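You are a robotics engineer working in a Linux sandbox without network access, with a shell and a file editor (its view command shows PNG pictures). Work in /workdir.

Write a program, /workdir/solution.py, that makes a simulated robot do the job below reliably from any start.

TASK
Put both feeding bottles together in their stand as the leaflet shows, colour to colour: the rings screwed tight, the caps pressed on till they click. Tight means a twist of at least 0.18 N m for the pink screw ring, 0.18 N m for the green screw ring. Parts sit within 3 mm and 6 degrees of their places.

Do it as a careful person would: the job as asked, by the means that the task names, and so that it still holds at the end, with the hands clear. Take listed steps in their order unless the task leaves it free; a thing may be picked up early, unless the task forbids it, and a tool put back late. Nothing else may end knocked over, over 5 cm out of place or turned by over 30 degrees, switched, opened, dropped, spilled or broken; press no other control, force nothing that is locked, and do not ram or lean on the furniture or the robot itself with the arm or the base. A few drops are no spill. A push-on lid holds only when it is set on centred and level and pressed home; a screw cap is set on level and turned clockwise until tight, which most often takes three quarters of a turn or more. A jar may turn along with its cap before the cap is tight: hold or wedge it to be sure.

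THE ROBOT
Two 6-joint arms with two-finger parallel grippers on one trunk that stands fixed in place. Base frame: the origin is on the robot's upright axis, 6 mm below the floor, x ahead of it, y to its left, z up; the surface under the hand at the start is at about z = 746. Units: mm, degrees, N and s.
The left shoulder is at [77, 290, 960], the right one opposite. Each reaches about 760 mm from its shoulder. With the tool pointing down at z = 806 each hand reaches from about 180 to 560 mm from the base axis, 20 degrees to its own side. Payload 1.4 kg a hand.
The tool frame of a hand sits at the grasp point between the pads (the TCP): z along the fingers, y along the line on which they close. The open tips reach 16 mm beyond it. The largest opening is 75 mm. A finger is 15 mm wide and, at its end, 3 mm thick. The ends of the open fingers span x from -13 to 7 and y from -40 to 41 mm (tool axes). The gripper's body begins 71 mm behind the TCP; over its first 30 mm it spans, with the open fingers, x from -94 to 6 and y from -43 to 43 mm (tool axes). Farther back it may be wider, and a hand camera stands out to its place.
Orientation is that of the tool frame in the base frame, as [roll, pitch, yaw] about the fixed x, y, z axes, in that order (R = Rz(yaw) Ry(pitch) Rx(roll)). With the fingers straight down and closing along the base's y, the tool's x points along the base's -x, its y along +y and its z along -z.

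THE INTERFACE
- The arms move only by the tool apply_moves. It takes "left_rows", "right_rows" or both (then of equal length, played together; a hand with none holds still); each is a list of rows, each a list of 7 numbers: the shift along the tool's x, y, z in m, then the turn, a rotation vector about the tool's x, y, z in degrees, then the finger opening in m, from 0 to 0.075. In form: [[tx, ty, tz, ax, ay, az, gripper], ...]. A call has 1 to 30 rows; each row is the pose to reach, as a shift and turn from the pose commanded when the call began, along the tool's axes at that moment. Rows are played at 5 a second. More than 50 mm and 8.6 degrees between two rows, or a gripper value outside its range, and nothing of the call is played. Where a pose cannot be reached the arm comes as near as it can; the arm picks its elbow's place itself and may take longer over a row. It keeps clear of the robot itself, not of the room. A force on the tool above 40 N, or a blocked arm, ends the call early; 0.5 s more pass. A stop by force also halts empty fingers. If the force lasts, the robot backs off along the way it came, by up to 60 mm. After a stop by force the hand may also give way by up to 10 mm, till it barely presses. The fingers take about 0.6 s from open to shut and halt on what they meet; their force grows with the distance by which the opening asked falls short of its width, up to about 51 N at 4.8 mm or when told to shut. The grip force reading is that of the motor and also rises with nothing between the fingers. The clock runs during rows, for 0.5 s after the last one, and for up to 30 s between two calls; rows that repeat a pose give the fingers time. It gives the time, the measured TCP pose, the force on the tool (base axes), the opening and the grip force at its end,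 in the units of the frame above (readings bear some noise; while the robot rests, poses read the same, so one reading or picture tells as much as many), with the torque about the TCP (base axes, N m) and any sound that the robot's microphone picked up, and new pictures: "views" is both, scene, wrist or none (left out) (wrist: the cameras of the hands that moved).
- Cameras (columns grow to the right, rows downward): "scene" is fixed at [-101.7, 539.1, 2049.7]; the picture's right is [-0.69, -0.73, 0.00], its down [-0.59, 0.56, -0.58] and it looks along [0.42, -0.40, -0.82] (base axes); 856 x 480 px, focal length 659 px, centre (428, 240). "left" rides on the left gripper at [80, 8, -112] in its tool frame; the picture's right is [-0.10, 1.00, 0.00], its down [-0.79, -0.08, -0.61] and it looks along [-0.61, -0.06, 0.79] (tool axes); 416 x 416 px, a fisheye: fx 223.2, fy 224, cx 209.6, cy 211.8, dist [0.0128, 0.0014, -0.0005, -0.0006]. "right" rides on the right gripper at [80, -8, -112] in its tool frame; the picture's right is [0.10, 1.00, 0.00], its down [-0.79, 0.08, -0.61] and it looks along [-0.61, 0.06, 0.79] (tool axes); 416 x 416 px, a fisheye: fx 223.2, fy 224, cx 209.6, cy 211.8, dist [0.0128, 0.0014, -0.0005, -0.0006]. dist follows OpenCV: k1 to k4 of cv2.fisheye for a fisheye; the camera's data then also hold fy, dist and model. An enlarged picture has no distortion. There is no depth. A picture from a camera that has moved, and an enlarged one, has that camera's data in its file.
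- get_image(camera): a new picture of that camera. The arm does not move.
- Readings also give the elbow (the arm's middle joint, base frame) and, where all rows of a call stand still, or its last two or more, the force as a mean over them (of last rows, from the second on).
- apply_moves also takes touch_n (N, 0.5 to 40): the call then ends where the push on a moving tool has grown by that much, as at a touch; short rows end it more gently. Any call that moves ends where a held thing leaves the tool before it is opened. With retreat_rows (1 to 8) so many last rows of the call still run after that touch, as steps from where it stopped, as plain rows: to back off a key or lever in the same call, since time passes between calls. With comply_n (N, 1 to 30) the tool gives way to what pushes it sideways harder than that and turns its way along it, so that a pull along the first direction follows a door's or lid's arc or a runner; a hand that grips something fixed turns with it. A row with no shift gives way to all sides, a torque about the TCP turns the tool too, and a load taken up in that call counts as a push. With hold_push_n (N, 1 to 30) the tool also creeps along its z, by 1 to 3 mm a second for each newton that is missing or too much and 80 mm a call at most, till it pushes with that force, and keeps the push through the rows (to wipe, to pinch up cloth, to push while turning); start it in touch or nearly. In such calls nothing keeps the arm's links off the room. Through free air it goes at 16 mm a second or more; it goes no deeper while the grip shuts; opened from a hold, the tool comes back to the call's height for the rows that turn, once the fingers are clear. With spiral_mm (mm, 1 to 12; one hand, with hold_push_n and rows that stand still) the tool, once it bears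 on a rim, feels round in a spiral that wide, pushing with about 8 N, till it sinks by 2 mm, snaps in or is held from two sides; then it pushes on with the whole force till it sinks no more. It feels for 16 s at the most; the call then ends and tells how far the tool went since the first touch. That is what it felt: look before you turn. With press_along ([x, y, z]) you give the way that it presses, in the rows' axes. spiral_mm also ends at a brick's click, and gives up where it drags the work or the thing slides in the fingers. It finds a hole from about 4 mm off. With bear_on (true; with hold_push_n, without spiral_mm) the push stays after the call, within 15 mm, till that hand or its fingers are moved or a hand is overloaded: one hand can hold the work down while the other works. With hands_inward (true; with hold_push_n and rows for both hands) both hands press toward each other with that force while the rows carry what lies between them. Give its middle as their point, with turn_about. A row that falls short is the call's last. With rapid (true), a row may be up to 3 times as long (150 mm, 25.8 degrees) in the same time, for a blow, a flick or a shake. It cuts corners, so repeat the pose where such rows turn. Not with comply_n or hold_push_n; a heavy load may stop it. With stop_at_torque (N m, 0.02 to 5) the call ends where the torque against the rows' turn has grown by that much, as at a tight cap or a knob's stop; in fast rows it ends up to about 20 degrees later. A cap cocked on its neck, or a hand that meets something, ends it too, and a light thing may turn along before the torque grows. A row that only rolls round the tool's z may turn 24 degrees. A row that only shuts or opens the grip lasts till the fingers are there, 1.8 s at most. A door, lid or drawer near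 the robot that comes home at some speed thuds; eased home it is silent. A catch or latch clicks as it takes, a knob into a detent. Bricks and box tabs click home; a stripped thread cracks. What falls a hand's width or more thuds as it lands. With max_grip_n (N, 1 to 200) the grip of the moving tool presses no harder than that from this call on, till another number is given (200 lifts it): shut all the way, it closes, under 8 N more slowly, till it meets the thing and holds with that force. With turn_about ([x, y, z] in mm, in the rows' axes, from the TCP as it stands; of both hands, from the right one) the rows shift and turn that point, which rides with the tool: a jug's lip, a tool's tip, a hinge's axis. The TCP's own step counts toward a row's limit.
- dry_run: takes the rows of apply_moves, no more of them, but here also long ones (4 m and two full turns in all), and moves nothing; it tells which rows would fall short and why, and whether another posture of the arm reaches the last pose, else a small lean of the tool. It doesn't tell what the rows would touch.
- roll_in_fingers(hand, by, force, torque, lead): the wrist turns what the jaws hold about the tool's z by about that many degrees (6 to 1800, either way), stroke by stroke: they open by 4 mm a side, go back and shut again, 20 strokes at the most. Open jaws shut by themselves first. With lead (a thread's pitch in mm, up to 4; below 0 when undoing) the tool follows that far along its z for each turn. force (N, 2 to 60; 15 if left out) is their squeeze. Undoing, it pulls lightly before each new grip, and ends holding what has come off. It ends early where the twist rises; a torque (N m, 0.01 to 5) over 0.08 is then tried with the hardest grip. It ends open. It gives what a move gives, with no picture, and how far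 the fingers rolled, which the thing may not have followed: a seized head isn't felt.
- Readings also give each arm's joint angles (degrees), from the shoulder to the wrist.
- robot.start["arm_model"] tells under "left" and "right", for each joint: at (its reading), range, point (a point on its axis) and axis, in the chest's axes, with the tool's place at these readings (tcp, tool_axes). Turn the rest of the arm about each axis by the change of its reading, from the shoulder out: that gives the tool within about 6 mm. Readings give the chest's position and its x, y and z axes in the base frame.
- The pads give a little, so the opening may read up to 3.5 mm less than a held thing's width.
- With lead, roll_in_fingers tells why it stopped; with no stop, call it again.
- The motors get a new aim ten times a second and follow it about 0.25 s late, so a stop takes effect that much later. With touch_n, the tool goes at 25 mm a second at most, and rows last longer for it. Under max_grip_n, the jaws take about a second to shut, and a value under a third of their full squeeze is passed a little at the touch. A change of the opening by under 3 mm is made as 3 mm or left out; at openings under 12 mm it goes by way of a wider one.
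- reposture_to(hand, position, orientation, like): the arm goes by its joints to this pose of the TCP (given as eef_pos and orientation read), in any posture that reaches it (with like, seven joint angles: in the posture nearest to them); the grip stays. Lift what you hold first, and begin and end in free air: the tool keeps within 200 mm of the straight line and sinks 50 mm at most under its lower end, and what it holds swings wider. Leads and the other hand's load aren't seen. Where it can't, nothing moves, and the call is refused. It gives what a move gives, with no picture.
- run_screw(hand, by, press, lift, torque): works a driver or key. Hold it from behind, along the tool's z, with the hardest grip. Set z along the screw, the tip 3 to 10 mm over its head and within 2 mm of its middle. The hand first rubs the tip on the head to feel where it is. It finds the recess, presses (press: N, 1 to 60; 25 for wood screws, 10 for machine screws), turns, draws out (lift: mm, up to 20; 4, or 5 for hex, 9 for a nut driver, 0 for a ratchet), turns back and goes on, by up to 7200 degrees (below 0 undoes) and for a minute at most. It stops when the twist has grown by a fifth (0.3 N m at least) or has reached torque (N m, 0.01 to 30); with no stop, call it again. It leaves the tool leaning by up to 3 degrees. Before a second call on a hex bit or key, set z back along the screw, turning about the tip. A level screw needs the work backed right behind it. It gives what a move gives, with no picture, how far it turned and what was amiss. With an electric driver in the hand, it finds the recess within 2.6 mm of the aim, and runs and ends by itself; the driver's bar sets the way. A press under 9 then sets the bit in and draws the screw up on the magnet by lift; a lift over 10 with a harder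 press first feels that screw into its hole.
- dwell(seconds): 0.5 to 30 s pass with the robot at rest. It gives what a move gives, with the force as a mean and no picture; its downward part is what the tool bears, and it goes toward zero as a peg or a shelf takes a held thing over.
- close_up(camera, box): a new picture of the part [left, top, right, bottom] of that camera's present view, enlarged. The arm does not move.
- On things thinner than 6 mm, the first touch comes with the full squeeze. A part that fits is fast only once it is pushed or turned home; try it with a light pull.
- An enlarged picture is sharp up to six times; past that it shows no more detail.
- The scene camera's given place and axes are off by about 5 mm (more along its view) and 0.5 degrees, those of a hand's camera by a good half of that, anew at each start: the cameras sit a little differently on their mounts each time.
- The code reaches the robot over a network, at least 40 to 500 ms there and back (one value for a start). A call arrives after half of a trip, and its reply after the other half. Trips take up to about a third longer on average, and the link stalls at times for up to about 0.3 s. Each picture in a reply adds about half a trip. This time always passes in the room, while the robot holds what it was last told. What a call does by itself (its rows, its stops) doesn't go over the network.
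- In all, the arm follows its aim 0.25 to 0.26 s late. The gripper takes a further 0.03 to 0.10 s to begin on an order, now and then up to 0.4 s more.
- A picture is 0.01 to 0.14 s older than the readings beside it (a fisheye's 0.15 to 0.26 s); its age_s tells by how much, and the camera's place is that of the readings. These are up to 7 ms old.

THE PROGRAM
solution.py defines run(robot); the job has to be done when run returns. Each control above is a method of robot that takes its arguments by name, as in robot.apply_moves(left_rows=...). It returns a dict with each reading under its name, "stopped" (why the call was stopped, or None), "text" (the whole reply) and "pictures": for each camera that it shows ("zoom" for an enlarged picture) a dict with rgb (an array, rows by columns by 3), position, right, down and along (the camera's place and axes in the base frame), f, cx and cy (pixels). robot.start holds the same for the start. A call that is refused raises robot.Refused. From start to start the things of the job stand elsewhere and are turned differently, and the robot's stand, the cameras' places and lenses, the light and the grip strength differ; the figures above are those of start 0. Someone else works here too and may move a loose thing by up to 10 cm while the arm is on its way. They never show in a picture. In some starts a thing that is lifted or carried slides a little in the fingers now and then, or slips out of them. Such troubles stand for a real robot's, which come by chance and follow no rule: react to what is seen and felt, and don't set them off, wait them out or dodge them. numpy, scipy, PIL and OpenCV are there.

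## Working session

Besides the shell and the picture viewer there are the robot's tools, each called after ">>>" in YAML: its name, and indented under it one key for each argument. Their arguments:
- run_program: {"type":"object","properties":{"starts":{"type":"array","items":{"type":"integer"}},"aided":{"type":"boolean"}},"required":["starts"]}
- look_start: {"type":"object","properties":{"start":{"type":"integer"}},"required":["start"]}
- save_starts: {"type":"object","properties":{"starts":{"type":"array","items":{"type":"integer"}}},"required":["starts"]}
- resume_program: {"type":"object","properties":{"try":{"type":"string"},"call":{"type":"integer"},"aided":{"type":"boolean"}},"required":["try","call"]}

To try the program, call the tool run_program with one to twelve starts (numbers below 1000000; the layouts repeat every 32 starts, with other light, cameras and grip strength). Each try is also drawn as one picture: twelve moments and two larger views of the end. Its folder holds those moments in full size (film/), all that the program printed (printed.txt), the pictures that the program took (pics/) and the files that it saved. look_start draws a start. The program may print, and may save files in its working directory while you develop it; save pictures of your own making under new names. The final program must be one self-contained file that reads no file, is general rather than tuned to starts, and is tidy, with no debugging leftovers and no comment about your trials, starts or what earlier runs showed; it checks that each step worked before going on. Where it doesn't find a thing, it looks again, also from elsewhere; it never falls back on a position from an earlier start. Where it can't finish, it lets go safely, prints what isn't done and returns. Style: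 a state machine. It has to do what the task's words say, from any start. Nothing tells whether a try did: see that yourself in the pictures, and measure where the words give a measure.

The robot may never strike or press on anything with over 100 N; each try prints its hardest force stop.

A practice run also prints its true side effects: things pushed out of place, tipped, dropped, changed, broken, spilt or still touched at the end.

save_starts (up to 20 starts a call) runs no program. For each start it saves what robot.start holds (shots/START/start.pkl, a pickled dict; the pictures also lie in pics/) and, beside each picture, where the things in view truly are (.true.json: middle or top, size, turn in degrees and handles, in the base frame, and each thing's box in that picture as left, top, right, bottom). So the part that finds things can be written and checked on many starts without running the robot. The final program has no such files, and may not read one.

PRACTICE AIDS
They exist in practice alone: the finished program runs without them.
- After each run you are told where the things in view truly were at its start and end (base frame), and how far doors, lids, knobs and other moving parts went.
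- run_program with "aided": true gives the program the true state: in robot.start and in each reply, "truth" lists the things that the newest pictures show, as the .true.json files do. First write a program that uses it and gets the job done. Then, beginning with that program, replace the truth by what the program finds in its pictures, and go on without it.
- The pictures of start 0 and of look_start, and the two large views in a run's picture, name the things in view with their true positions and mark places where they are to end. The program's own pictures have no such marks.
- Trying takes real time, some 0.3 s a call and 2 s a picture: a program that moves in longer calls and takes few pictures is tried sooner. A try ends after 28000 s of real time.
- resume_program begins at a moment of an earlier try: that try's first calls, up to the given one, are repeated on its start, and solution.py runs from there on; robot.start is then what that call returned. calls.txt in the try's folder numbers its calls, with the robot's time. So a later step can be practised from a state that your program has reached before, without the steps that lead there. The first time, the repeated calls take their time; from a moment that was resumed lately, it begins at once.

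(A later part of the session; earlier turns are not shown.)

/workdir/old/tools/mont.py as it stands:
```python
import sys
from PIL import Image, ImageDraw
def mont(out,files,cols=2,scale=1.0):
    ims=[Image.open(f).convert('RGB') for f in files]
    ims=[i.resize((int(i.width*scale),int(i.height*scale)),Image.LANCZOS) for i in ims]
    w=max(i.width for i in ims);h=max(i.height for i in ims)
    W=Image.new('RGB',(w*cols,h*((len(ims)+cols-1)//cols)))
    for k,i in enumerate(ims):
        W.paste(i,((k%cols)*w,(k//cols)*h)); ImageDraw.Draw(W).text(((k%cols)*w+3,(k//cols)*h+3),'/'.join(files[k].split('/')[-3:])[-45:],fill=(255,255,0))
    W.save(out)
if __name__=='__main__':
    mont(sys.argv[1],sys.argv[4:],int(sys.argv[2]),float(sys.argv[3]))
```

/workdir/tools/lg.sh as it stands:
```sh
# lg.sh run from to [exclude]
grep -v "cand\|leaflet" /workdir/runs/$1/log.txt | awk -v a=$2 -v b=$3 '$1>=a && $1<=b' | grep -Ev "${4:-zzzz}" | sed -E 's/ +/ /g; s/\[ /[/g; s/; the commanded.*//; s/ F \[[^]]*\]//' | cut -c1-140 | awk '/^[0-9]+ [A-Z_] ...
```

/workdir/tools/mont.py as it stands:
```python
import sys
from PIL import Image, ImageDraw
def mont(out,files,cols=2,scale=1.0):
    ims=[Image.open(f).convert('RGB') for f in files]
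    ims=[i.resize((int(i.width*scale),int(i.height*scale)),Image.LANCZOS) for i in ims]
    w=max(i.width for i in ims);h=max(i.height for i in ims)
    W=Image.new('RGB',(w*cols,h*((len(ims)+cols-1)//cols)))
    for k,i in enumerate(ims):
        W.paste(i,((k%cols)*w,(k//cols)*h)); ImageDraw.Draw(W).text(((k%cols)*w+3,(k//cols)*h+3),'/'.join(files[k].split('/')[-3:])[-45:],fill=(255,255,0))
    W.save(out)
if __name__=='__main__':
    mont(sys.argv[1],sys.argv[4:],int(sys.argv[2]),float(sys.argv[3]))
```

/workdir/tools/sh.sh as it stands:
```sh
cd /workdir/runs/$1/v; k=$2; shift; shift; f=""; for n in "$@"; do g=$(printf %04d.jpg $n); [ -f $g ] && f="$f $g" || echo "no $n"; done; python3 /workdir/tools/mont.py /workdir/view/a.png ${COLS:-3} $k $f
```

>>> run_program:
  starts: [21,33,40,41,89,92,111,126,1,5,6,8]
  aided: true

```text
start 21: the program ran to its end; ended at 1503 s after 696 calls; force stops 0; side effects: none; picture: runs/047_start21/film.png
truly, at the start (base frame, mm): beech bottle stand middle [362.0, 121.0, 750.0], turned -81.0 degrees; pink feeding bottle middle [271.0, -34.0, 795.0], turned -79.0 degrees; blue vent tube middle [499.0, 465.0, 745.0], turned 53.0 degrees; amber teat middle [172.0, 118.0, 752.0], turned -90.0 degrees; green feeding bottle middle [489.0, 46.0, 795.0], turned 23.0 degrees; blue vent tube middle [386.0, 328.0, 744.0], turned 16.0 degrees; amber teat middle [343.0, 593.0, 752.0], turned 153.0 degrees; pink screw ring middle [259.0, 330.0, 744.0], turned 134.0 degrees; pink teat cap middle [492.0, -42.0, 757.0], turned -72.0 degrees; green screw ring middle [228.0, 158.0, 744.0], turned 105.0 degrees; green teat cap middle [587.0, -98.0, 757.0], turned -84.0 degrees; white draining block middle [341.0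, 436.0, 750.0], turned -75.0 degrees; leaflet middle [654.0, 192.0, 865.0], turned -79.0 degrees
truly, at the end (base frame, mm): beech bottle stand middle [362.0, 120.0, 750.0], turned -81.0 degrees; pink feeding bottle middle [353.0, 172.0, 803.0], turned 160.0 degrees; blue vent tube middle [370.0, 70.0, 824.0], turned -175.0 degrees; green feeding bottle middle [370.0, 70.0, 803.0], turned -130.0 degrees; blue vent tube middle [353.0, 172.0, 824.0], turned -162.0 degrees; pink screw ring middle [353.0, 172.0, 866.0], turned 67.0 degrees; pink teat cap middle [353.0, 172.0, 895.0], turned -64.0 degrees; green screw ring middle [370.0, 70.0, 866.0], turned -43.0 degrees; green teat cap middle [370.0, 70.0, 895.0], turned -55.0 degrees; white draining block middle [341.0, 437.0, 750.0], turned -75.0 degrees
truly, parts that move: white pizza box lid flap turns from 90 (shut) to 0 (open) degrees: 0 at the start, 0 to 0 on the way, 0 at the end
109 carry: DROP green bottle 5/9 [408.7  68.3 862. ]
176 carry: DROP blue tube 15/17 [354.8 173.3 944. ]
188 search: there is no free way for the left arm
195 search: there is no free way for the left arm
234 carry: DROP blue tube 14/22 [ 359.8  131.4 1007.8]
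303 lift: stopped in row 3 (right hand): the held thing left the tool; the commanded pose is now the measured one
696 Both bottles are put together in their stand.

start 33: the program ran to its end; ended at 1873 s after 774 calls; force stops 0; side effects: none; picture: runs/047_start33/film.png
truly, at the start (base frame, mm): beech bottle stand middle [435.0, 130.0, 761.0], turned -70.0 degrees; pink feeding bottle middle [419.0, -58.0, 806.0], turned -161.0 degrees; blue vent tube middle [538.0, 275.0, 755.0], turned 96.0 degrees; amber teat middle [247.0, -226.0, 763.0], turned 158.0 degrees; green feeding bottle middle [283.0, -70.0, 806.0], turned 133.0 degrees; blue vent tube middle [239.0, 142.0, 755.0], turned 13.0 degrees; amber teat middle [561.0, 198.0, 763.0], turned -104.0 degrees; pink screw ring middle [306.0, 311.0, 754.0], turned 42.0 degrees; pink teat cap middle [395.0, -143.0, 768.0], turned -79.0 degrees; green screw ring middle [265.0, -366.0, 754.0], turned 110.0 degrees; green teat cap middle [460.0, -356.0, 768.0], turned -33.0 degrees; white draining block middle [485.0, 349.0, 761.0], turned -89.0 degrees
truly, at the end (base frame, mm): beech bottle stand middle [434.0, 129.0, 761.0], turned -71.0 degrees; pink feeding bottle middle [417.0, 178.0, 814.0], turned 177.0 degrees; blue vent tube middle [417.0, 178.0, 835.0], turned 101.0 degrees; amber teat middle [450.0, 81.0, 902.0], turned 83.0 degrees; green feeding bottle middle [451.0, 81.0, 814.0], turned 30.0 degrees; blue vent tube middle [451.0, 82.0, 835.0], turned -41.0 degrees; amber teat middle [416.0, 178.0, 903.0], turned -96.0 degrees; pink screw ring middle [423.0, 179.0, 907.0], turned 175.0 degrees; pink teat cap middle [395.0, -143.0, 768.0], turned -79.0 degrees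; green screw ring middle [451.0, 81.0, 876.0], turned -88.0 degrees; green teat cap middle [460.0, -356.0, 768.0], turned -33.0 degrees; white draining block middle [485.0, 349.0, 761.0], turned -89.0 degrees
truly, parts that move: white pizza box lid flap turns from 90 (shut) to 0 (open) degrees: 0 at the start, 0 to 0 on the way, 0 at the end; white pizza box left lid wing turns from 90 (shut) to 0 (open) degrees: 0 at the start, 0 to 0 on the way, 0 at the end
130 carry: stopped in row 16 (right hand): the held thing left the tool; the commanded pose is now the measured one
222 carry: DROP pink ring 9/19 [431.8 247.8 977.1]
321 lift: DROP green bottle 1/6 [450.1  83.8 832.5]
325 carry: the green bottle or its place has shifted
400 carry: DROP pink ring 24/32 [430.2 173.1 985.8]
420 search: there is no free way for the left arm
425 choose: no way was found to handle a ring
774 Not done: the ring step of the pink bottle, the cap step of the pink bottle, the cap step of the green bottle

start 40: the program ran to its end; ended at 1145 s after 570 calls; force stops 0; side effects: none; picture: runs/047_start40/film.png
truly, at the start (base frame, mm): beech bottle stand middle [327.0, -67.0, 749.0], turned -22.0 degrees; pink feeding bottle middle [239.0, -194.0, 794.0], turned -122.0 degrees; blue vent tube middle [309.0, 98.0, 743.0], turned 1.0 degrees; amber teat middle [562.0, -299.0, 751.0], turned -121.0 degrees; green feeding bottle middle [535.0, -113.0, 794.0], turned -178.0 degrees; blue vent tube middle [294.0, 244.0, 743.0], turned 49.0 degrees; amber teat middle [440.0, 363.0, 751.0], turned -29.0 degrees; pink screw ring middle [457.0, 47.0, 743.0], turned 98.0 degrees; pink teat cap middle [501.0, -210.0, 756.0], turned -7.0 degrees; green screw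 ring middle [289.0, -473.0, 743.0], turned -131.0 degrees; green teat cap middle [485.0, -464.0, 756.0], turned 104.0 degrees; white draining block middle [482.0, 238.0, 749.0], turned -93.0 degrees
truly, at the end (base frame, mm): beech bottle stand middle [324.0, -68.0, 749.0], turned -25.0 degrees; pink feeding bottle middle [277.0, -45.0, 802.0], turned 176.0 degrees; blue vent tube middle [278.0, -45.0, 823.0], turned -115.0 degrees; green feeding bottle middle [370.0, -91.0, 802.0], turned 128.0 degrees; blue vent tube middle [370.0, -90.0, 823.0], turned 20.0 degrees; pink screw ring middle [277.0, -45.0, 864.0], turned 121.0 degrees; pink teat cap middle [277.0, -45.0, 894.0], turned 10.0 degrees; green screw ring middle [370.0, -91.0, 864.0], turned -152.0 degrees; green teat cap middle [370.0, -91.0, 894.0], turned 148.0 degrees; white draining block middle [482.0, 238.0, 749.0], turned -93.0 degrees
115 carry: DROP blue tube 6/10 [314.6 211.6 802.4]
322 carry: DROP green ring 4/30 [ 320.1 -427.2  821. ]
403 clamp: DROP green bottle 1/15 [372.4 -81.8 859.7]
570 Both bottles are put together in their stand.

start 41: the program ran to its end; ended at 403 s after 189 calls; force stops 0; side effects: none; picture: runs/047_start41/film.png
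truly, at the start (base frame, mm): beech bottle stand middle [510.0, -126.0, 753.0], turned 82.0 degrees; pink feeding bottle middle [373.0, -493.0, 798.0], turned -16.0 degrees; blue vent tube middle [480.0, 386.0, 748.0], turned 53.0 degrees; amber teat middle [538.0, -282.0, 755.0], turned -1.0 degrees; green feeding bottle middle [347.0, 77.0, 798.0], turned 151.0 degrees; blue vent tube middle [425.0, 249.0, 748.0], turned -81.0 degrees; amber teat middle [490.0, 157.0, 755.0], turned -122.0 degrees; pink screw ring middle [499.0, 68.0, 747.0], turned 47.0 degrees; pink teat cap middle [333.0, -342.0, 760.0], turned 32.0 degrees; green screw ring middle [587.0, -442.0, 747.0], turned 163.0 degrees; green teat cap middle [358.0, -263.0, 760.0], turned -101.0 degrees; white draining block middle [583.0, 212.0, 753.0], turned -92.0 degrees
truly, at the end (base frame, mm): beech bottle stand middle [510.0, -126.0, 753.0], turned 82.0 degrees; pink feeding bottle middle [501.0, -178.0, 806.0], turned 25.0 degrees; blue vent tube middle [572.0, -110.0, 748.0], turned 17.0 degrees; amber teat middle [538.0, -282.0, 755.0], turned -1.0 degrees; green feeding bottle middle [518.0, -75.0, 806.0], turned 52.0 degrees; blue vent tube middle [518.0, -75.0, 827.0], turned 17.0 degrees; amber teat middle [490.0, 157.0, 755.0], turned -122.0 degrees; pink screw ring middle [499.0, 68.0, 747.0], turned 47.0 degrees; pink teat cap middle [333.0, -342.0, 760.0], turned 32.0 degrees; green screw ring middle [587.0, -442.0, 747.0], turned 163.0 degrees; green teat cap middle [358.0, -263.0, 760.0], turned -101.0 degrees
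truly, parts that move: white pizza box lid flap turns from 90 (shut) to 0 (open) degrees: 0 at the start, 0 to 0 on the way, 0 at the end
95 carry: DROP blue tube 20/25 [ 548.3 -136.   959.9]
163 choose: no way was found to handle a tube
167 choose: no way was found to handle a tube
170 choose: no way was found to handle a tube
174 choose: no way was found to handle a tube
178 choose: no way was found to handle a tube
181 choose: no way was found to handle a tube
184 choose: no way was found to handle a tube
189 Not done: the tube step of the pink bottle, the teat step of the pink bottle, the teat step of the green bottle, the ring step of the pink bottle, the ring step of the green bottle, the cap step of the pink bottle, the cap step of the green bottle

start 89: the program ran to its end; ended at 1226 s after 677 calls; force stops 0; side effects: none; picture: runs/047_start89/film.png
truly, at the start (base frame, mm): beech bottle stand middle [421.0, -106.0, 750.0], turned -157.0 degrees; pink feeding bottle middle [578.0, -294.0, 795.0], turned -99.0 degrees; blue vent tube middle [650.0, 119.0, 745.0], turned -41.0 degrees; amber teat middle [360.0, -450.0, 752.0], turned 52.0 degrees; green feeding bottle middle [338.0, 42.0, 795.0], turned 7.0 degrees; blue vent tube middle [455.0, 205.0, 745.0], turned -86.0 degrees; amber teat middle [485.0, 112.0, 752.0], turned 37.0 degrees; pink screw ring middle [659.0, 328.0, 744.0], turned -3.0 degrees; pink teat cap middle [615.0, -100.0, 757.0], turned 136.0 degrees; green screw ring middle [548.0, -432.0, 744.0], turned 98.0 degrees; green teat cap middle [441.0, -300.0, 757.0], turned 46.0 degrees; white draining block middle [582.0, 254.0, 750.0], turned -93.0 degrees
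truly, at the end (base frame, mm): beech bottle stand middle [420.0, -106.0, 750.0], turned -157.0 degrees; pink feeding bottle middle [467.0, -86.0, 803.0], turned -82.0 degrees; blue vent tube middle [372.0, -127.0, 824.0], turned -125.0 degrees; amber teat middle [373.0, -127.0, 892.0], turned 127.0 degrees; green feeding bottle middle [372.0, -128.0, 803.0], turned 63.0 degrees; blue vent tube middle [467.0, -86.0, 824.0], turned -79.0 degrees; amber teat middle [467.0, -86.0, 892.0], turned 15.0 degrees; pink screw ring middle [467.0, -86.0, 866.0], turned 79.0 degrees; pink teat cap middle [467.0, -86.0, 896.0], turned 166.0 degrees; green screw ring middle [372.0, -128.0, 866.0], turned 69.0 degrees; green teat cap middle [372.0, -128.0, 896.0], turned 134.0 degrees
124 carry: DROP blue tube 15/28 [528.5   3.1 999.3]
278 clamp: DROP green bottle 9/20 [ 338.5 -124.1  882.3]
509 clamp: DROP pink bottle 9/14 [ 503.8 -166.2  901.4]
677 Both bottles are put together in their stand.

start 92: the program ran to its end; ended at 1265 s after 625 calls; force stops 0; side effects: none; picture: runs/047_start92/film.png
truly, at the start (base frame, mm): beech bottle stand middle [435.0, -40.0, 751.0], turned 7.0 degrees; pink feeding bottle middle [610.0, -446.0, 796.0], turned 12.0 degrees; blue vent tube middle [249.0, 214.0, 745.0], turned -164.0 degrees; amber teat middle [282.0, -74.0, 753.0], turned 127.0 degrees; green feeding bottle middle [631.0, 244.0, 796.0], turned 150.0 degrees; blue vent tube middle [498.0, 113.0, 745.0], turned 10.0 degrees; amber teat middle [396.0, 86.0, 753.0], turned 60.0 degrees; pink screw ring middle [366.0, 351.0, 745.0], turned 120.0 degrees; pink teat cap middle [315.0, -286.0, 758.0], turned 147.0 degrees; green screw ring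 middle [284.0, -407.0, 745.0], turned 156.0 degrees; green teat cap middle [564.0, -216.0, 758.0], turned -90.0 degrees; white draining block middle [493.0, 249.0, 751.0], turned -93.0 degrees; leaflet middle [722.0, -51.0, 865.0], turned -91.0 degrees
truly, at the end (base frame, mm): beech bottle stand middle [435.0, -39.0, 751.0], turned 7.0 degrees; pink feeding bottle middle [383.0, -46.0, 804.0], turned 152.0 degrees; blue vent tube middle [486.0, -34.0, 825.0], turned -65.0 degrees; green feeding bottle middle [487.0, -34.0, 804.0], turned 38.0 degrees; blue vent tube middle [384.0, -47.0, 825.0], turned 5.0 degrees; amber teat middle [383.0, -47.0, 893.0], turned -33.0 degrees; pink screw ring middle [383.0, -46.0, 866.0], turned 95.0 degrees; pink teat cap middle [383.0, -46.0, 896.0], turned -109.0 degrees; green screw ring middle [487.0, -34.0, 866.0], turned -122.0 degrees; green teat cap middle [487.0, -34.0, 896.0], turned -53.0 degrees; white draining block middle [493.0, 249.0, 751.0], turned -93.0 degrees
74 carry: DROP pink bottle 7/21 [ 578.  -272.1  893.1]
111 carry: DROP pink bottle 23/28 [ 432.1 -122.8  890.7]
127 carry: DROP pink bottle 1/9 [ 440.5 -166.3  876. ]
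625 Both bottles are put together in their stand.

start 111: the program ran to its end; ended at 1092 s after 572 calls; force stops 0; side effects: none; picture: runs/047_start111/film.png
truly, at the start (base frame, mm): beech bottle stand middle [428.0, 101.0, 751.0], turned -83.0 degrees; pink feeding bottle middle [596.0, -66.0, 796.0], turned 75.0 degrees; blue vent tube middle [388.0, 383.0, 746.0], turned -159.0 degrees; amber teat middle [329.0, 88.0, 753.0], turned -175.0 degrees; green feeding bottle middle [564.0, 296.0, 796.0], turned 8.0 degrees; blue vent tube middle [362.0, 279.0, 746.0], turned -95.0 degrees; amber teat middle [525.0, 204.0, 753.0], turned -77.0 degrees; pink screw ring middle [269.0, 418.0, 745.0], turned 145.0 degrees; pink teat cap middle [510.0, -168.0, 758.0], turned 85.0 degrees; green screw ring middle [441.0, -85.0, 745.0], turned -64.0 degrees; green teat cap middle [554.0, 80.0, 758.0], turned 132.0 degrees; white draining block middle [496.0, 411.0, 751.0], turned -86.0 degrees
truly, at the end (base frame, mm): beech bottle stand middle [425.0, 101.0, 751.0], turned -84.0 degrees; pink feeding bottle middle [419.0, 153.0, 804.0], turned 13.0 degrees; green feeding bottle middle [430.0, 50.0, 804.0], turned -106.0 degrees; blue vent tube middle [419.0, 153.0, 825.0], turned -51.0 degrees; pink screw ring middle [419.0, 153.0, 867.0], turned 140.0 degrees; pink teat cap middle [419.0, 153.0, 897.0], turned 71.0 degrees; green screw ring middle [430.0, 50.0, 867.0], turned 65.0 degrees; green teat cap middle [430.0, 50.0, 897.0], turned 156.0 degrees; white draining block middle [496.0, 411.0, 751.0], turned -86.0 degrees
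43 carry: DROP green bottle 2/12 [562.1 234.8 880. ]
138 lift: DROP blue tube 4/6 [360.3 279.7 797.1]
208 carry: DROP amber teat 4/11 [359.8 106.8 896.8]
214 choose: no way was found to handle a teat
572 Both bottles are put together in their stand.

start 126: the program ran to its end; ended at 431 s after 194 calls; force stops 0; side effects: none; picture: runs/047_start126/film.png
truly, at the start (base frame, mm): beech bottle stand middle [331.0, 84.0, 752.0], turned 124.0 degrees; pink feeding bottle middle [319.0, -144.0, 797.0], turned -8.0 degrees; blue vent tube middle [253.0, 277.0, 747.0], turned 158.0 degrees; amber teat middle [354.0, -355.0, 754.0], turned 147.0 degrees; green feeding bottle middle [508.0, 56.0, 797.0], turned 26.0 degrees; blue vent tube middle [387.0, 251.0, 746.0], turned -140.0 degrees; amber teat middle [538.0, 137.0, 754.0], turned -138.0 degrees; pink screw ring middle [541.0, -49.0, 746.0], turned 170.0 degrees; pink teat cap middle [490.0, -154.0, 759.0], turned -71.0 degrees; green screw ring middle [410.0, -140.0, 746.0], turned -112.0 degrees; green teat cap middle [532.0, -251.0, 759.0], turned 117.0 degrees; white draining block middle [500.0, 314.0, 752.0], turned -91.0 degrees; leaflet middle [727.0, 50.0, 867.0], turned -98.0 degrees
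truly, at the end (base frame, mm): beech bottle stand middle [331.0, 84.0, 752.0], turned 124.0 degrees; pink feeding bottle middle [481.0, 149.0, 760.0], turned -150.0 degrees; blue vent tube middle [253.0, 277.0, 747.0], turned 158.0 degrees; amber teat middle [354.0, -355.0, 754.0], turned 147.0 degrees; green feeding bottle middle [300.0, 127.0, 805.0], turned 165.0 degrees; blue vent tube middle [387.0, 251.0, 746.0], turned -140.0 degrees; amber teat middle [538.0, 137.0, 754.0], turned -137.0 degrees; pink screw ring middle [541.0, -49.0, 746.0], turned 170.0 degrees; pink teat cap middle [490.0, -154.0, 759.0], turned -71.0 degrees; green screw ring middle [410.0, -140.0, 746.0], turned -112.0 degrees; green teat cap middle [532.0, -251.0, 759.0], turned 117.0 degrees; white draining block middle [500.0, 314.0, 752.0], turned -91.0 degrees
44 lift: DROP pink bottle 4/6 [ 318.  -145.6  849.7]
69 carry: DROP pink bottle 12/14 [358.6  37.4 858.5]
97 lift: DROP green bottle 1/6 [508.5  56.7 817.9]
99 carry: stopped in row 25 (left hand): the held thing left the tool; the commanded pose is now the measured one
141 pick: the green bottle is no longer in front of the fingers
173 check: the green bottle does not sit in its place
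187 pick: the green bottle is no longer in front of the fingers
194 Not done: the bottle step of the pink bottle, the bottle step of the green bottle, the tube step of the pink bottle, the tube step of the green bottle, the teat step of the pink bottle, the teat step of the green bottle, the ring step of the pink bottle, the ring step of the green bottle, the cap step of the pink bottle, the cap step of the green bottle

start 1: the program ran to its end; ended at 1501 s after 666 calls; force stops 0; side effects: none; picture: runs/047_start1/film.png
truly, at the start (base frame, mm): beech bottle stand middle [485.0, 131.0, 766.0], turned -70.0 degrees; pink feeding bottle middle [469.0, -57.0, 811.0], turned -161.0 degrees; blue vent tube middle [588.0, 275.0, 760.0], turned 96.0 degrees; amber teat middle [297.0, -225.0, 768.0], turned 158.0 degrees; green feeding bottle middle [333.0, -70.0, 811.0], turned 133.0 degrees; blue vent tube middle [289.0, 142.0, 760.0], turned 13.0 degrees; amber teat middle [611.0, 199.0, 768.0], turned -104.0 degrees; pink screw ring middle [356.0, 311.0, 760.0], turned 42.0 degrees; pink teat cap middle [445.0, -143.0, 773.0], turned -79.0 degrees; green screw ring middle [315.0, -366.0, 760.0], turned 110.0 degrees; green teat cap middle [510.0, -356.0, 773.0], turned -33.0 degrees; white draining block middle [535.0, 349.0, 766.0], turned -89.0 degrees
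truly, at the end (base frame, mm): beech bottle stand middle [485.0, 130.0, 766.0], turned -71.0 degrees; pink feeding bottle middle [466.0, 180.0, 819.0], turned -14.0 degrees; blue vent tube middle [502.0, 80.0, 840.0], turned 92.0 degrees; green feeding bottle middle [502.0, 80.0, 819.0], turned -155.0 degrees; blue vent tube middle [467.0, 179.0, 840.0], turned -42.0 degrees; pink screw ring middle [466.0, 180.0, 882.0], turned -37.0 degrees; pink teat cap middle [466.0, 180.0, 911.0], turned -59.0 degrees; green screw ring middle [502.0, 80.0, 882.0], turned -95.0 degrees; green teat cap middle [502.0, 80.0, 911.0], turned -37.0 degrees; white draining block middle [535.0, 349.0, 766.0], turned -89.0 degrees
91 carry: DROP blue tube 16/18 [503.3  77.1 963.3]
232 carry: DROP amber teat 10/15 [507.5   3.6 971.2]
511 clamp: DROP green bottle 5/13 [411.2  23.7 920.9]
666 Both bottles are put together in their stand.

start 5: the program ran to its end; ended at 936 s after 505 calls; force stops 0; side effects: none; picture: runs/047_start5/film.png
truly, at the start (base frame, mm): beech bottle stand middle [343.0, 1.0, 764.0], turned 104.0 degrees; pink feeding bottle middle [531.0, -44.0, 809.0], turned 34.0 degrees; blue vent tube middle [470.0, 298.0, 758.0], turned 43.0 degrees; amber teat middle [444.0, -305.0, 766.0], turned -135.0 degrees; green feeding bottle middle [457.0, 433.0, 809.0], turned -176.0 degrees; blue vent tube middle [240.0, 556.0, 758.0], turned 80.0 degrees; amber teat middle [506.0, 87.0, 766.0], turned -15.0 degrees; pink screw ring middle [294.0, 293.0, 758.0], turned 11.0 degrees; pink teat cap middle [264.0, -186.0, 771.0], turned 27.0 degrees; green screw ring middle [563.0, -165.0, 758.0], turned 66.0 degrees; green teat cap middle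 [424.0, -190.0, 771.0], turned -78.0 degrees; white draining block middle [388.0, 407.0, 764.0], turned -79.0 degrees; leaflet middle [675.0, 274.0, 879.0], turned -82.0 degrees
truly, at the end (base frame, mm): beech bottle stand middle [341.0, 1.0, 764.0], turned 104.0 degrees; pink feeding bottle middle [353.0, -50.0, 817.0], turned -75.0 degrees; blue vent tube middle [328.0, 52.0, 838.0], turned -82.0 degrees; green feeding bottle middle [328.0, 52.0, 817.0], turned 23.0 degrees; blue vent tube middle [353.0, -50.0, 838.0], turned -111.0 degrees; pink screw ring middle [353.0, -50.0, 880.0], turned 9.0 degrees; pink teat cap middle [353.0, -50.0, 909.0], turned 70.0 degrees; green screw ring middle [328.0, 52.0, 880.0], turned 179.0 degrees; green teat cap middle [328.0, 52.0, 909.0], turned 10.0 degrees; white draining block middle [388.0, 407.0, 764.0], turned -79.0 degrees
139 carry: DROP amber teat 5/15 [ 439.  -193.9  884.5]
177 lift: DROP amber teat 1/6 [505.8  86.9 786.8]
505 Both bottles are put together in their stand.

start 6: the program ran to its end; ended at 2244 s after 908 calls; force stops 0; side effects: none; picture: runs/047_start6/film.png
truly, at the start (base frame, mm): beech bottle stand middle [457.0, 45.0, 757.0], turned -84.0 degrees; pink feeding bottle middle [564.0, -69.0, 802.0], turned 176.0 degrees; blue vent tube middle [282.0, 118.0, 752.0], turned 47.0 degrees; amber teat middle [586.0, 36.0, 759.0], turned -54.0 degrees; green feeding bottle middle [596.0, 152.0, 802.0], turned 150.0 degrees; blue vent tube middle [415.0, 264.0, 752.0], turned -59.0 degrees; amber teat middle [575.0, 239.0, 759.0], turned -13.0 degrees; pink screw ring middle [388.0, 416.0, 751.0], turned -119.0 degrees; pink teat cap middle [537.0,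 -363.0, 764.0], turned 11.0 degrees; green screw ring middle [369.0, -72.0, 751.0], turned -121.0 degrees; green teat cap middle [528.0, -223.0, 764.0], turned 35.0 degrees; white draining block middle [505.0, 362.0, 757.0], turned -84.0 degrees
truly, at the end (base frame, mm): beech bottle stand middle [456.0, 45.0, 757.0], turned -85.0 degrees; pink feeding bottle middle [451.0, 97.0, 810.0], turned -32.0 degrees; blue vent tube middle [460.0, -8.0, 831.0], turned 176.0 degrees; green feeding bottle middle [461.0, -8.0, 810.0], turned 85.0 degrees; blue vent tube middle [451.0, 96.0, 831.0], turned 163.0 degrees; amber teat middle [451.0, 97.0, 899.0], turned 97.0 degrees; pink screw ring middle [451.0, 97.0, 873.0], turned -113.0 degrees; pink teat cap middle [537.0, -363.0, 764.0], turned 11.0 degrees; green screw ring middle [461.0, -8.0, 873.0], turned 40.0 degrees; green teat cap middle [469.0, 2.0, 904.0], turned 87.0 degrees; white draining block middle [505.0, 362.0, 757.0], turned -84.0 degrees
truly, parts that move: white pizza box lid flap turns from 90 (shut) to 0 (open) degrees: 0 at the start, 0 to 0 on the way, 0 at the end
418 clamp: DROP green bottle 1/16 [467.6 -13.4 875.4]
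474 carry: DROP green cap 11/13 [458.3  -5.6 965.1]
908 Not done: the tube step of the green bottle, the teat step of the green bottle, the ring step of the green bottle, the cap step of the pink bottle, the cap step of the green bottle

start 8: the program ran to its end; ended at 793 s after 374 calls; force stops 0; side effects: feed bottle pink on the floor; feed vent0 on the floor; feed collar pink on the floor; feed teat1 on the floor; picture: runs/047_start8/film.png
truly, at the start (base frame, mm): beech bottle stand middle [430.0, -22.0, 760.0], turned -22.0 degrees; pink feeding bottle middle [341.0, -149.0, 805.0], turned -122.0 degrees; blue vent tube middle [411.0, 143.0, 754.0], turned 1.0 degrees; amber teat middle [664.0, -254.0, 762.0], turned -121.0 degrees; green feeding bottle middle [637.0, -68.0, 805.0], turned -178.0 degrees; blue vent tube middle [397.0, 289.0, 754.0], turned 49.0 degrees; amber teat middle [543.0, 408.0, 762.0], turned -29.0 degrees; pink screw ring middle [559.0, 92.0, 753.0], turned 98.0 degrees; pink teat cap middle [604.0, -166.0, 767.0], turned -7.0 degrees; green screw ring middle [392.0, -428.0, 753.0], turned -131.0 degrees; green teat cap middle [587.0, -420.0, 767.0], turned 104.0 degrees; white draining block middle [584.0, 283.0, 760.0], turned -93.0 degrees
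truly, at the end (base frame, mm): beech bottle stand middle [429.0, -21.0, 760.0], turned -23.0 degrees; amber teat middle [476.0, -41.0, 902.0], turned -92.0 degrees; green feeding bottle middle [477.0, -41.0, 813.0], turned -119.0 degrees; blue vent tube middle [477.0, -41.0, 834.0], turned 45.0 degrees; pink teat cap middle [604.0, -166.0, 767.0], turned -7.0 degrees; green screw ring middle [392.0, -428.0, 753.0], turned -131.0 degrees; green teat cap middle [587.0, -420.0, 767.0], turned 104.0 degrees
truly, parts that move: white pizza box lid flap turns from 90 (shut) to 0 (open) degrees: 0 at the start, 0 to 0 on the way, 0 at the end
121 carry: stopped in row 7 (left hand): the held thing left the tool; the commanded pose is now the measured one
295 clamp: DROP pink bottle 8/18 [344.1  50.6 928.1]
374 Not done: the bottle step of the pink bottle, the ring step of the pink bottle, the ring step of the green bottle, the cap step of the pink bottle, the cap step of the green bottle
```

```bash
cd /workdir && bash tools/lg.sh 047_start33 400 470 'miss wood|settle|line|cand' | cut -c1-170 | head -48; echo ......; bash tools/lg.sh 047_start6 474 530 'miss wood|settle|line|cand' | cut -c1-170 | head -40
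```

```text
400 PRINT carry: DROP pink ring 24/32 [430.2 173.1 985.8]
RECOVER RELEASE CHECK 405 miss amber teat 0.43 1.00
406 miss amber teat 0.44 1.00
406 miss amber teat 0.44 1.00
408 find_at False pink ring ['0.04 0.48', '0.26 0.76'] [13.1 -5.4 110.7 4.4 14.1 112.4]
CHOOSE SEARCH 410 miss amber teat 0.37 1.00
411 miss amber teat 0.44 1.00
411 miss amber teat 0.44 1.00
CHOOSE SEARCH CHOOSE SEARCH 415 miss amber teat 0.51 1.00
416 miss amber teat 0.52 1.00
416 miss amber teat 0.53 1.00
CHOOSE SEARCH 420 PRINT search: there is no free way for the left arm
RECOVER CHOOSE SEARCH 423 miss amber teat 0.27 1.00
424 miss amber teat 0.33 1.00
424 miss amber teat 0.36 1.00
425 FOUND pink ring 90
425 saw l pink ring 0.80 0.62 s12 [471.2 132.8 766.1] err [48.2 -46.2 -140.9] tilt 89/36
CHOOSE 425 LOST pink ring
425 PRINT choose: no way was found to handle a ring
RECOVER CHOOSE SEARCH 427 miss amber teat 0.36 1.00
428 miss amber teat 0.45 1.00
428 miss amber teat 0.45 1.00
CHOOSE SEARCH CHOOSE SEARCH CHOOSE SEARCH CHOOSE SEARCH 438 miss amber teat 0.58 1.00
439 miss amber teat 0.58 1.00
439 miss amber teat 0.57 1.00
CHOOSE SEARCH 441 miss amber teat 0.48 1.00
442 miss amber teat 0.49 1.00
442 miss amber teat 0.49 1.00
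CHOOSE SEARCH CHOOSE SEARCH 447 miss amber teat 0.58 0.90
448 miss amber teat 0.49 1.00
448 miss amber teat 0.51 1.00
CHOOSE SEARCH CHOOSE SEARCH CHOOSE SEARCH CHOOSE SEARCH 462 miss green bottle 0.56 1.00
462 miss amber teat 0.03 1.00
463 saw l green bottle 0.71 1.00 s0 [451. 81.1 812.8] err [-0. 0.1 -1.2] tilt 0/0
464 miss amber teat 0.22 1.00
464 miss amber teat 0.15 1.00
464 LOST amber teat
467 FOUND pink ring 90
467 saw l pink ring 0.60 0.78 s7 [472.3 130.8 766.1] err [49.3 -48.2 -140.9] tilt 89/36
467 find_at True pink ring ['0.60 0.78', '0.49 0.92'] [1. -2. 0. 0. 0. 2.5]
CHOOSE SEARCH 469 miss pink bottle 0.61 0.90
469 miss pink ring 0.00 0.81
470 miss pink bottle 0.61 1.00
470 miss pink bottle 0.61 1.00
......
474 PRINT carry: DROP green cap 11/13 [458.3 -5.6 965.1]
RECOVER RELEASE CHECK 480 miss green ring 0.31 0.48
480 miss green ring 0.33 0.48
480 LOST green ring
CHOOSE SEARCH 482 miss amber teat 0.00 0.85
483 miss amber teat 0.00 1.00
483 miss amber teat 0.00 1.00
483 LOST amber teat
CHOOSE SEARCH CHOOSE SEARCH 489 miss blue tube 0.00 1.00
490 miss blue tube 0.00 1.00
490 miss blue tube 0.00 1.00
490 LOST blue tube
CHOOSE SEARCH CHOOSE SEARCH CHOOSE SEARCH 499 saw r green ring 0.47 0.79 s0 [460.1 -8.2 872.6] err [-0.9 -0.2 -0.4] tilt 1/0
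499 find_at True green ring ['0.47 0.79', '0.48 0.79'] [0. -0.3 0.1 0.4 0.4 -0. ]
CHOOSE SEARCH CHOOSE SEARCH 503 miss green ring 0.32 0.63
503 miss pink bottle 0.23 0.80
504 miss green ring 0.31 0.66
504 miss green ring 0.31 0.66
504 LOST green ring
CHOOSE SEARCH 508 saw r green ring 0.46 0.79 s0 [460.5 -8.3 872.8] err [-0.5 -0.3 -0.2] tilt 1/0
508 find_at True green ring ['0.46 0.79', '0.46 0.79'] [0.3 -0.1 0.2 0.1 -1.2 -0.1]
CHOOSE SEARCH CHOOSE SEARCH 513 miss green ring 0.34 0.67
514 miss green ring 0.35 0.69
514 miss green ring 0.34 0.69
514 LOST green ring
CHOOSE SEARCH CHOOSE SEARCH CHOOSE SEARCH CHOOSE SEARCH CHOOSE SEARCH CHOOSE SEARCH 
```

```bash
cd /workdir && bash tools/sh.sh 047_start33 0.55 410 411 425 && cp view/a.png view/b.png && bash tools/sh.sh 047_start6 0.55 480 482 499 && python3 -c "
import cv2,numpy as np;cv2.imwrite('view/a.png',np.vstack([cv2.imread('view/b.png'),cv2.imread('view/a.png')]))"; bash tools/lg.sh 047_start126 69 194 'miss wood|settle|line|cand' | cut -c1-170 | grep -E "PRINT|FOUND|LOST|PICK|in hand|find_at|tilt [0-9]+/[0-9]+" | grep -v "wood stand [0-9]" | head -60
```

```text
69 PRINT carry: DROP pink bottle 12/14 [358.6 37.4 858.5]
RECOVER RELEASE CHECK CHOOSE SEARCH CHOOSE SEARCH CHOOSE SEARCH 85 saw l pink bottle 0.94 1.00 s0 [348.3 91. 797.2] err [-0.7 -1. 1.2] tilt 89/89
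CHOOSE 85 PICK left green bottle to wood stand cost 3 alpha 20 h 86 [-27. 52. -26. -46. -1. -2.] 
89 saw l green bottle 0.94 1.00 s0 [508.1 56.6 797.8] err [0.1 0.6 0.8] tilt 0/0
91 saw l green bottle 0.91 1.00 s3 [508. 56.7 797.8] err [0. 0.7 0.8] tilt 0/0
LIFT 97 PRINT lift: DROP green bottle 1/6 [508.5 56.7 817.9]
99 PRINT carry: stopped in row 25 (left hand): the held thing left the tool
104 LOST pink bottle
109 FOUND pink bottle 90
109 saw l pink bottle 0.91 1.00 s0 [480. 149.6 761.3] err [-1. 0.6 1.3] tilt 90/90
CHOOSE SEARCH CHOOSE SEARCH 122 find_at False green bottle ['0.02 1.00', '0.21 1.00'] [-1.9 1.9 50.5 0.2 0.6 -129.8]
CHOOSE SEARCH 127 find_at False green bottle ['0.05 1.00', '0.20 1.00'] [-1.9 1.8 50.4 0.2 0.6 -129.8]
128 find_at False green bottle ['0.00 1.00', '0.37 1.00'] [0. 0. 0. 0. 0. 0.]
CHOOSE SEARCH 135 saw l green bottle 0.82 0.40 s0 [296.6 125.8 802.8] err [-16.4 -7.2 -5.2] tilt 13/162
135 find_at True green bottle ['0.82 0.40', '0.81 0.41'] [-0.2 -1. -3.5 -1.9 12.4 -0.8]
CHOOSE 135 PICK left green bottle to wood stand cost 2 alpha 35 h 86 [-38. 10. 39. -63. 18. 49.] 
141 LOST green bottle
141 PRINT pick: the green bottle is no longer in front of the fingers
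146 saw l green bottle 0.65 1.00 s0 [302.4 132.1 793.3] err [-10.6 -0.9 -14.7] tilt 16/162
146 find_at True green bottle ['0.07 1.00', '0.65 1.00'] [6.7 8.1 -9.9 -4.4 2.3 1.6]
CHOOSE 146 PICK right green bottle to wood stand cost 2 alpha 40 h 86 [62. 44. -9. -57. -8. -27.] 
151 saw r blue tube 0.91 1.00 s1 [253.2 277.5 747.3] err [0.2 0.5 0.3] tilt 82/82
152 saw r green bottle 0.78 1.00 s4 [303.7 129.1 788. ] err [-9.3 -3.9 -20. ] tilt 16/162
154 saw r green bottle 0.84 1.00 s8 [304.4 129.6 786.4] err [-8.6 -3.4 -21.6] tilt 16/162
LIFT CARRY 160 in hand True green bottle 0.95 0.70 0 [-0.9 0.8 -0.3 -0.4 -0.2 0.3] err [-0.5 -2.9 -24.9] tilt 1/178
163 in hand True green bottle 0.94 0.71 0 [-0.1 -0.5 -0.1 -0. 0.2 0. ] err [0.3 -3.4 -24.9] tilt 0/178
173 find_at False green bottle ['0.19 1.00', '0.60 1.00'] [-3.2 1.5 -2.4 -0.1 0.2 -29.7]
173 LOST green bottle
173 PRINT check: the green bottle does not sit in its place
RECOVER CHOOSE SEARCH 178 FOUND green bottle 0
178 saw l green bottle 0.73 1.00 s23 [303.1 135. 797.5] err [3.1 8. -7.5] tilt 0/180
178 find_at True green bottle ['0.04 1.00', '0.73 1.00'] [0.4 9.1 -8. 0. -0. 1.8]
CHOOSE 178 PICK right green bottle to wood stand cost 2 alpha 30 h 86 [61. 38. 1. -69. 3. 3.] 
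184 saw r blue tube 0.94 1.00 s2 [253.1 277.3 747.2] err [0.1 0.3 0.2] tilt 82/82
187 LOST green bottle
187 PRINT pick: the green bottle is no longer in front of the fingers
RECOVER FINISH 194 PRINT Not done: the bottle step of the pink bottle, the bottle step of the green bottle, the tube step of the pink bottle, the tube step
194 wood stand loose [331.3 83.4 752.4] err [0.3 -0.6 0.4] tilt 0/0
194 grey block loose [500. 315. 752.4] err [0. 1. 0.4] tilt 0/0
194 pink bottle loose [480.6 149.8 760.8] err [-0.4 0.8 0.8] tilt 90/90
194 green bottle lost [303.2 135.1 797.4] err [3.2 8.1 -7.6] tilt 0/180
194 blue tube loose [386.5 252. 747. ] err [-0.5 1. 1. ] tilt 82/82
194 blue tube loose [253.1 277.3 747.2] err [0.1 0.3 0.2] tilt 82/82
194 amber teat loose [354.7 -355.5 754.4] err [0.7 -0.5 0.4] tilt 0/0
194 amber teat loose [537.8 138.1 754.3] err [-0.2 1.1 0.3] tilt 0/0
194 pink ring loose [542.1 -48.6 746.4] err [1.1 0.4 0.4] tilt 0/0
194 green ring loose [411. -140. 746.3] err [1. 0. 0.3] tilt 0/0
194 pink cap loose [491. -154.3 759.1] err [1. -0.3 0.1] tilt 0/0
194 green cap loose [533.2 -250.6 759.2] err [1.2 0.4 0.2] tilt 0/0
```

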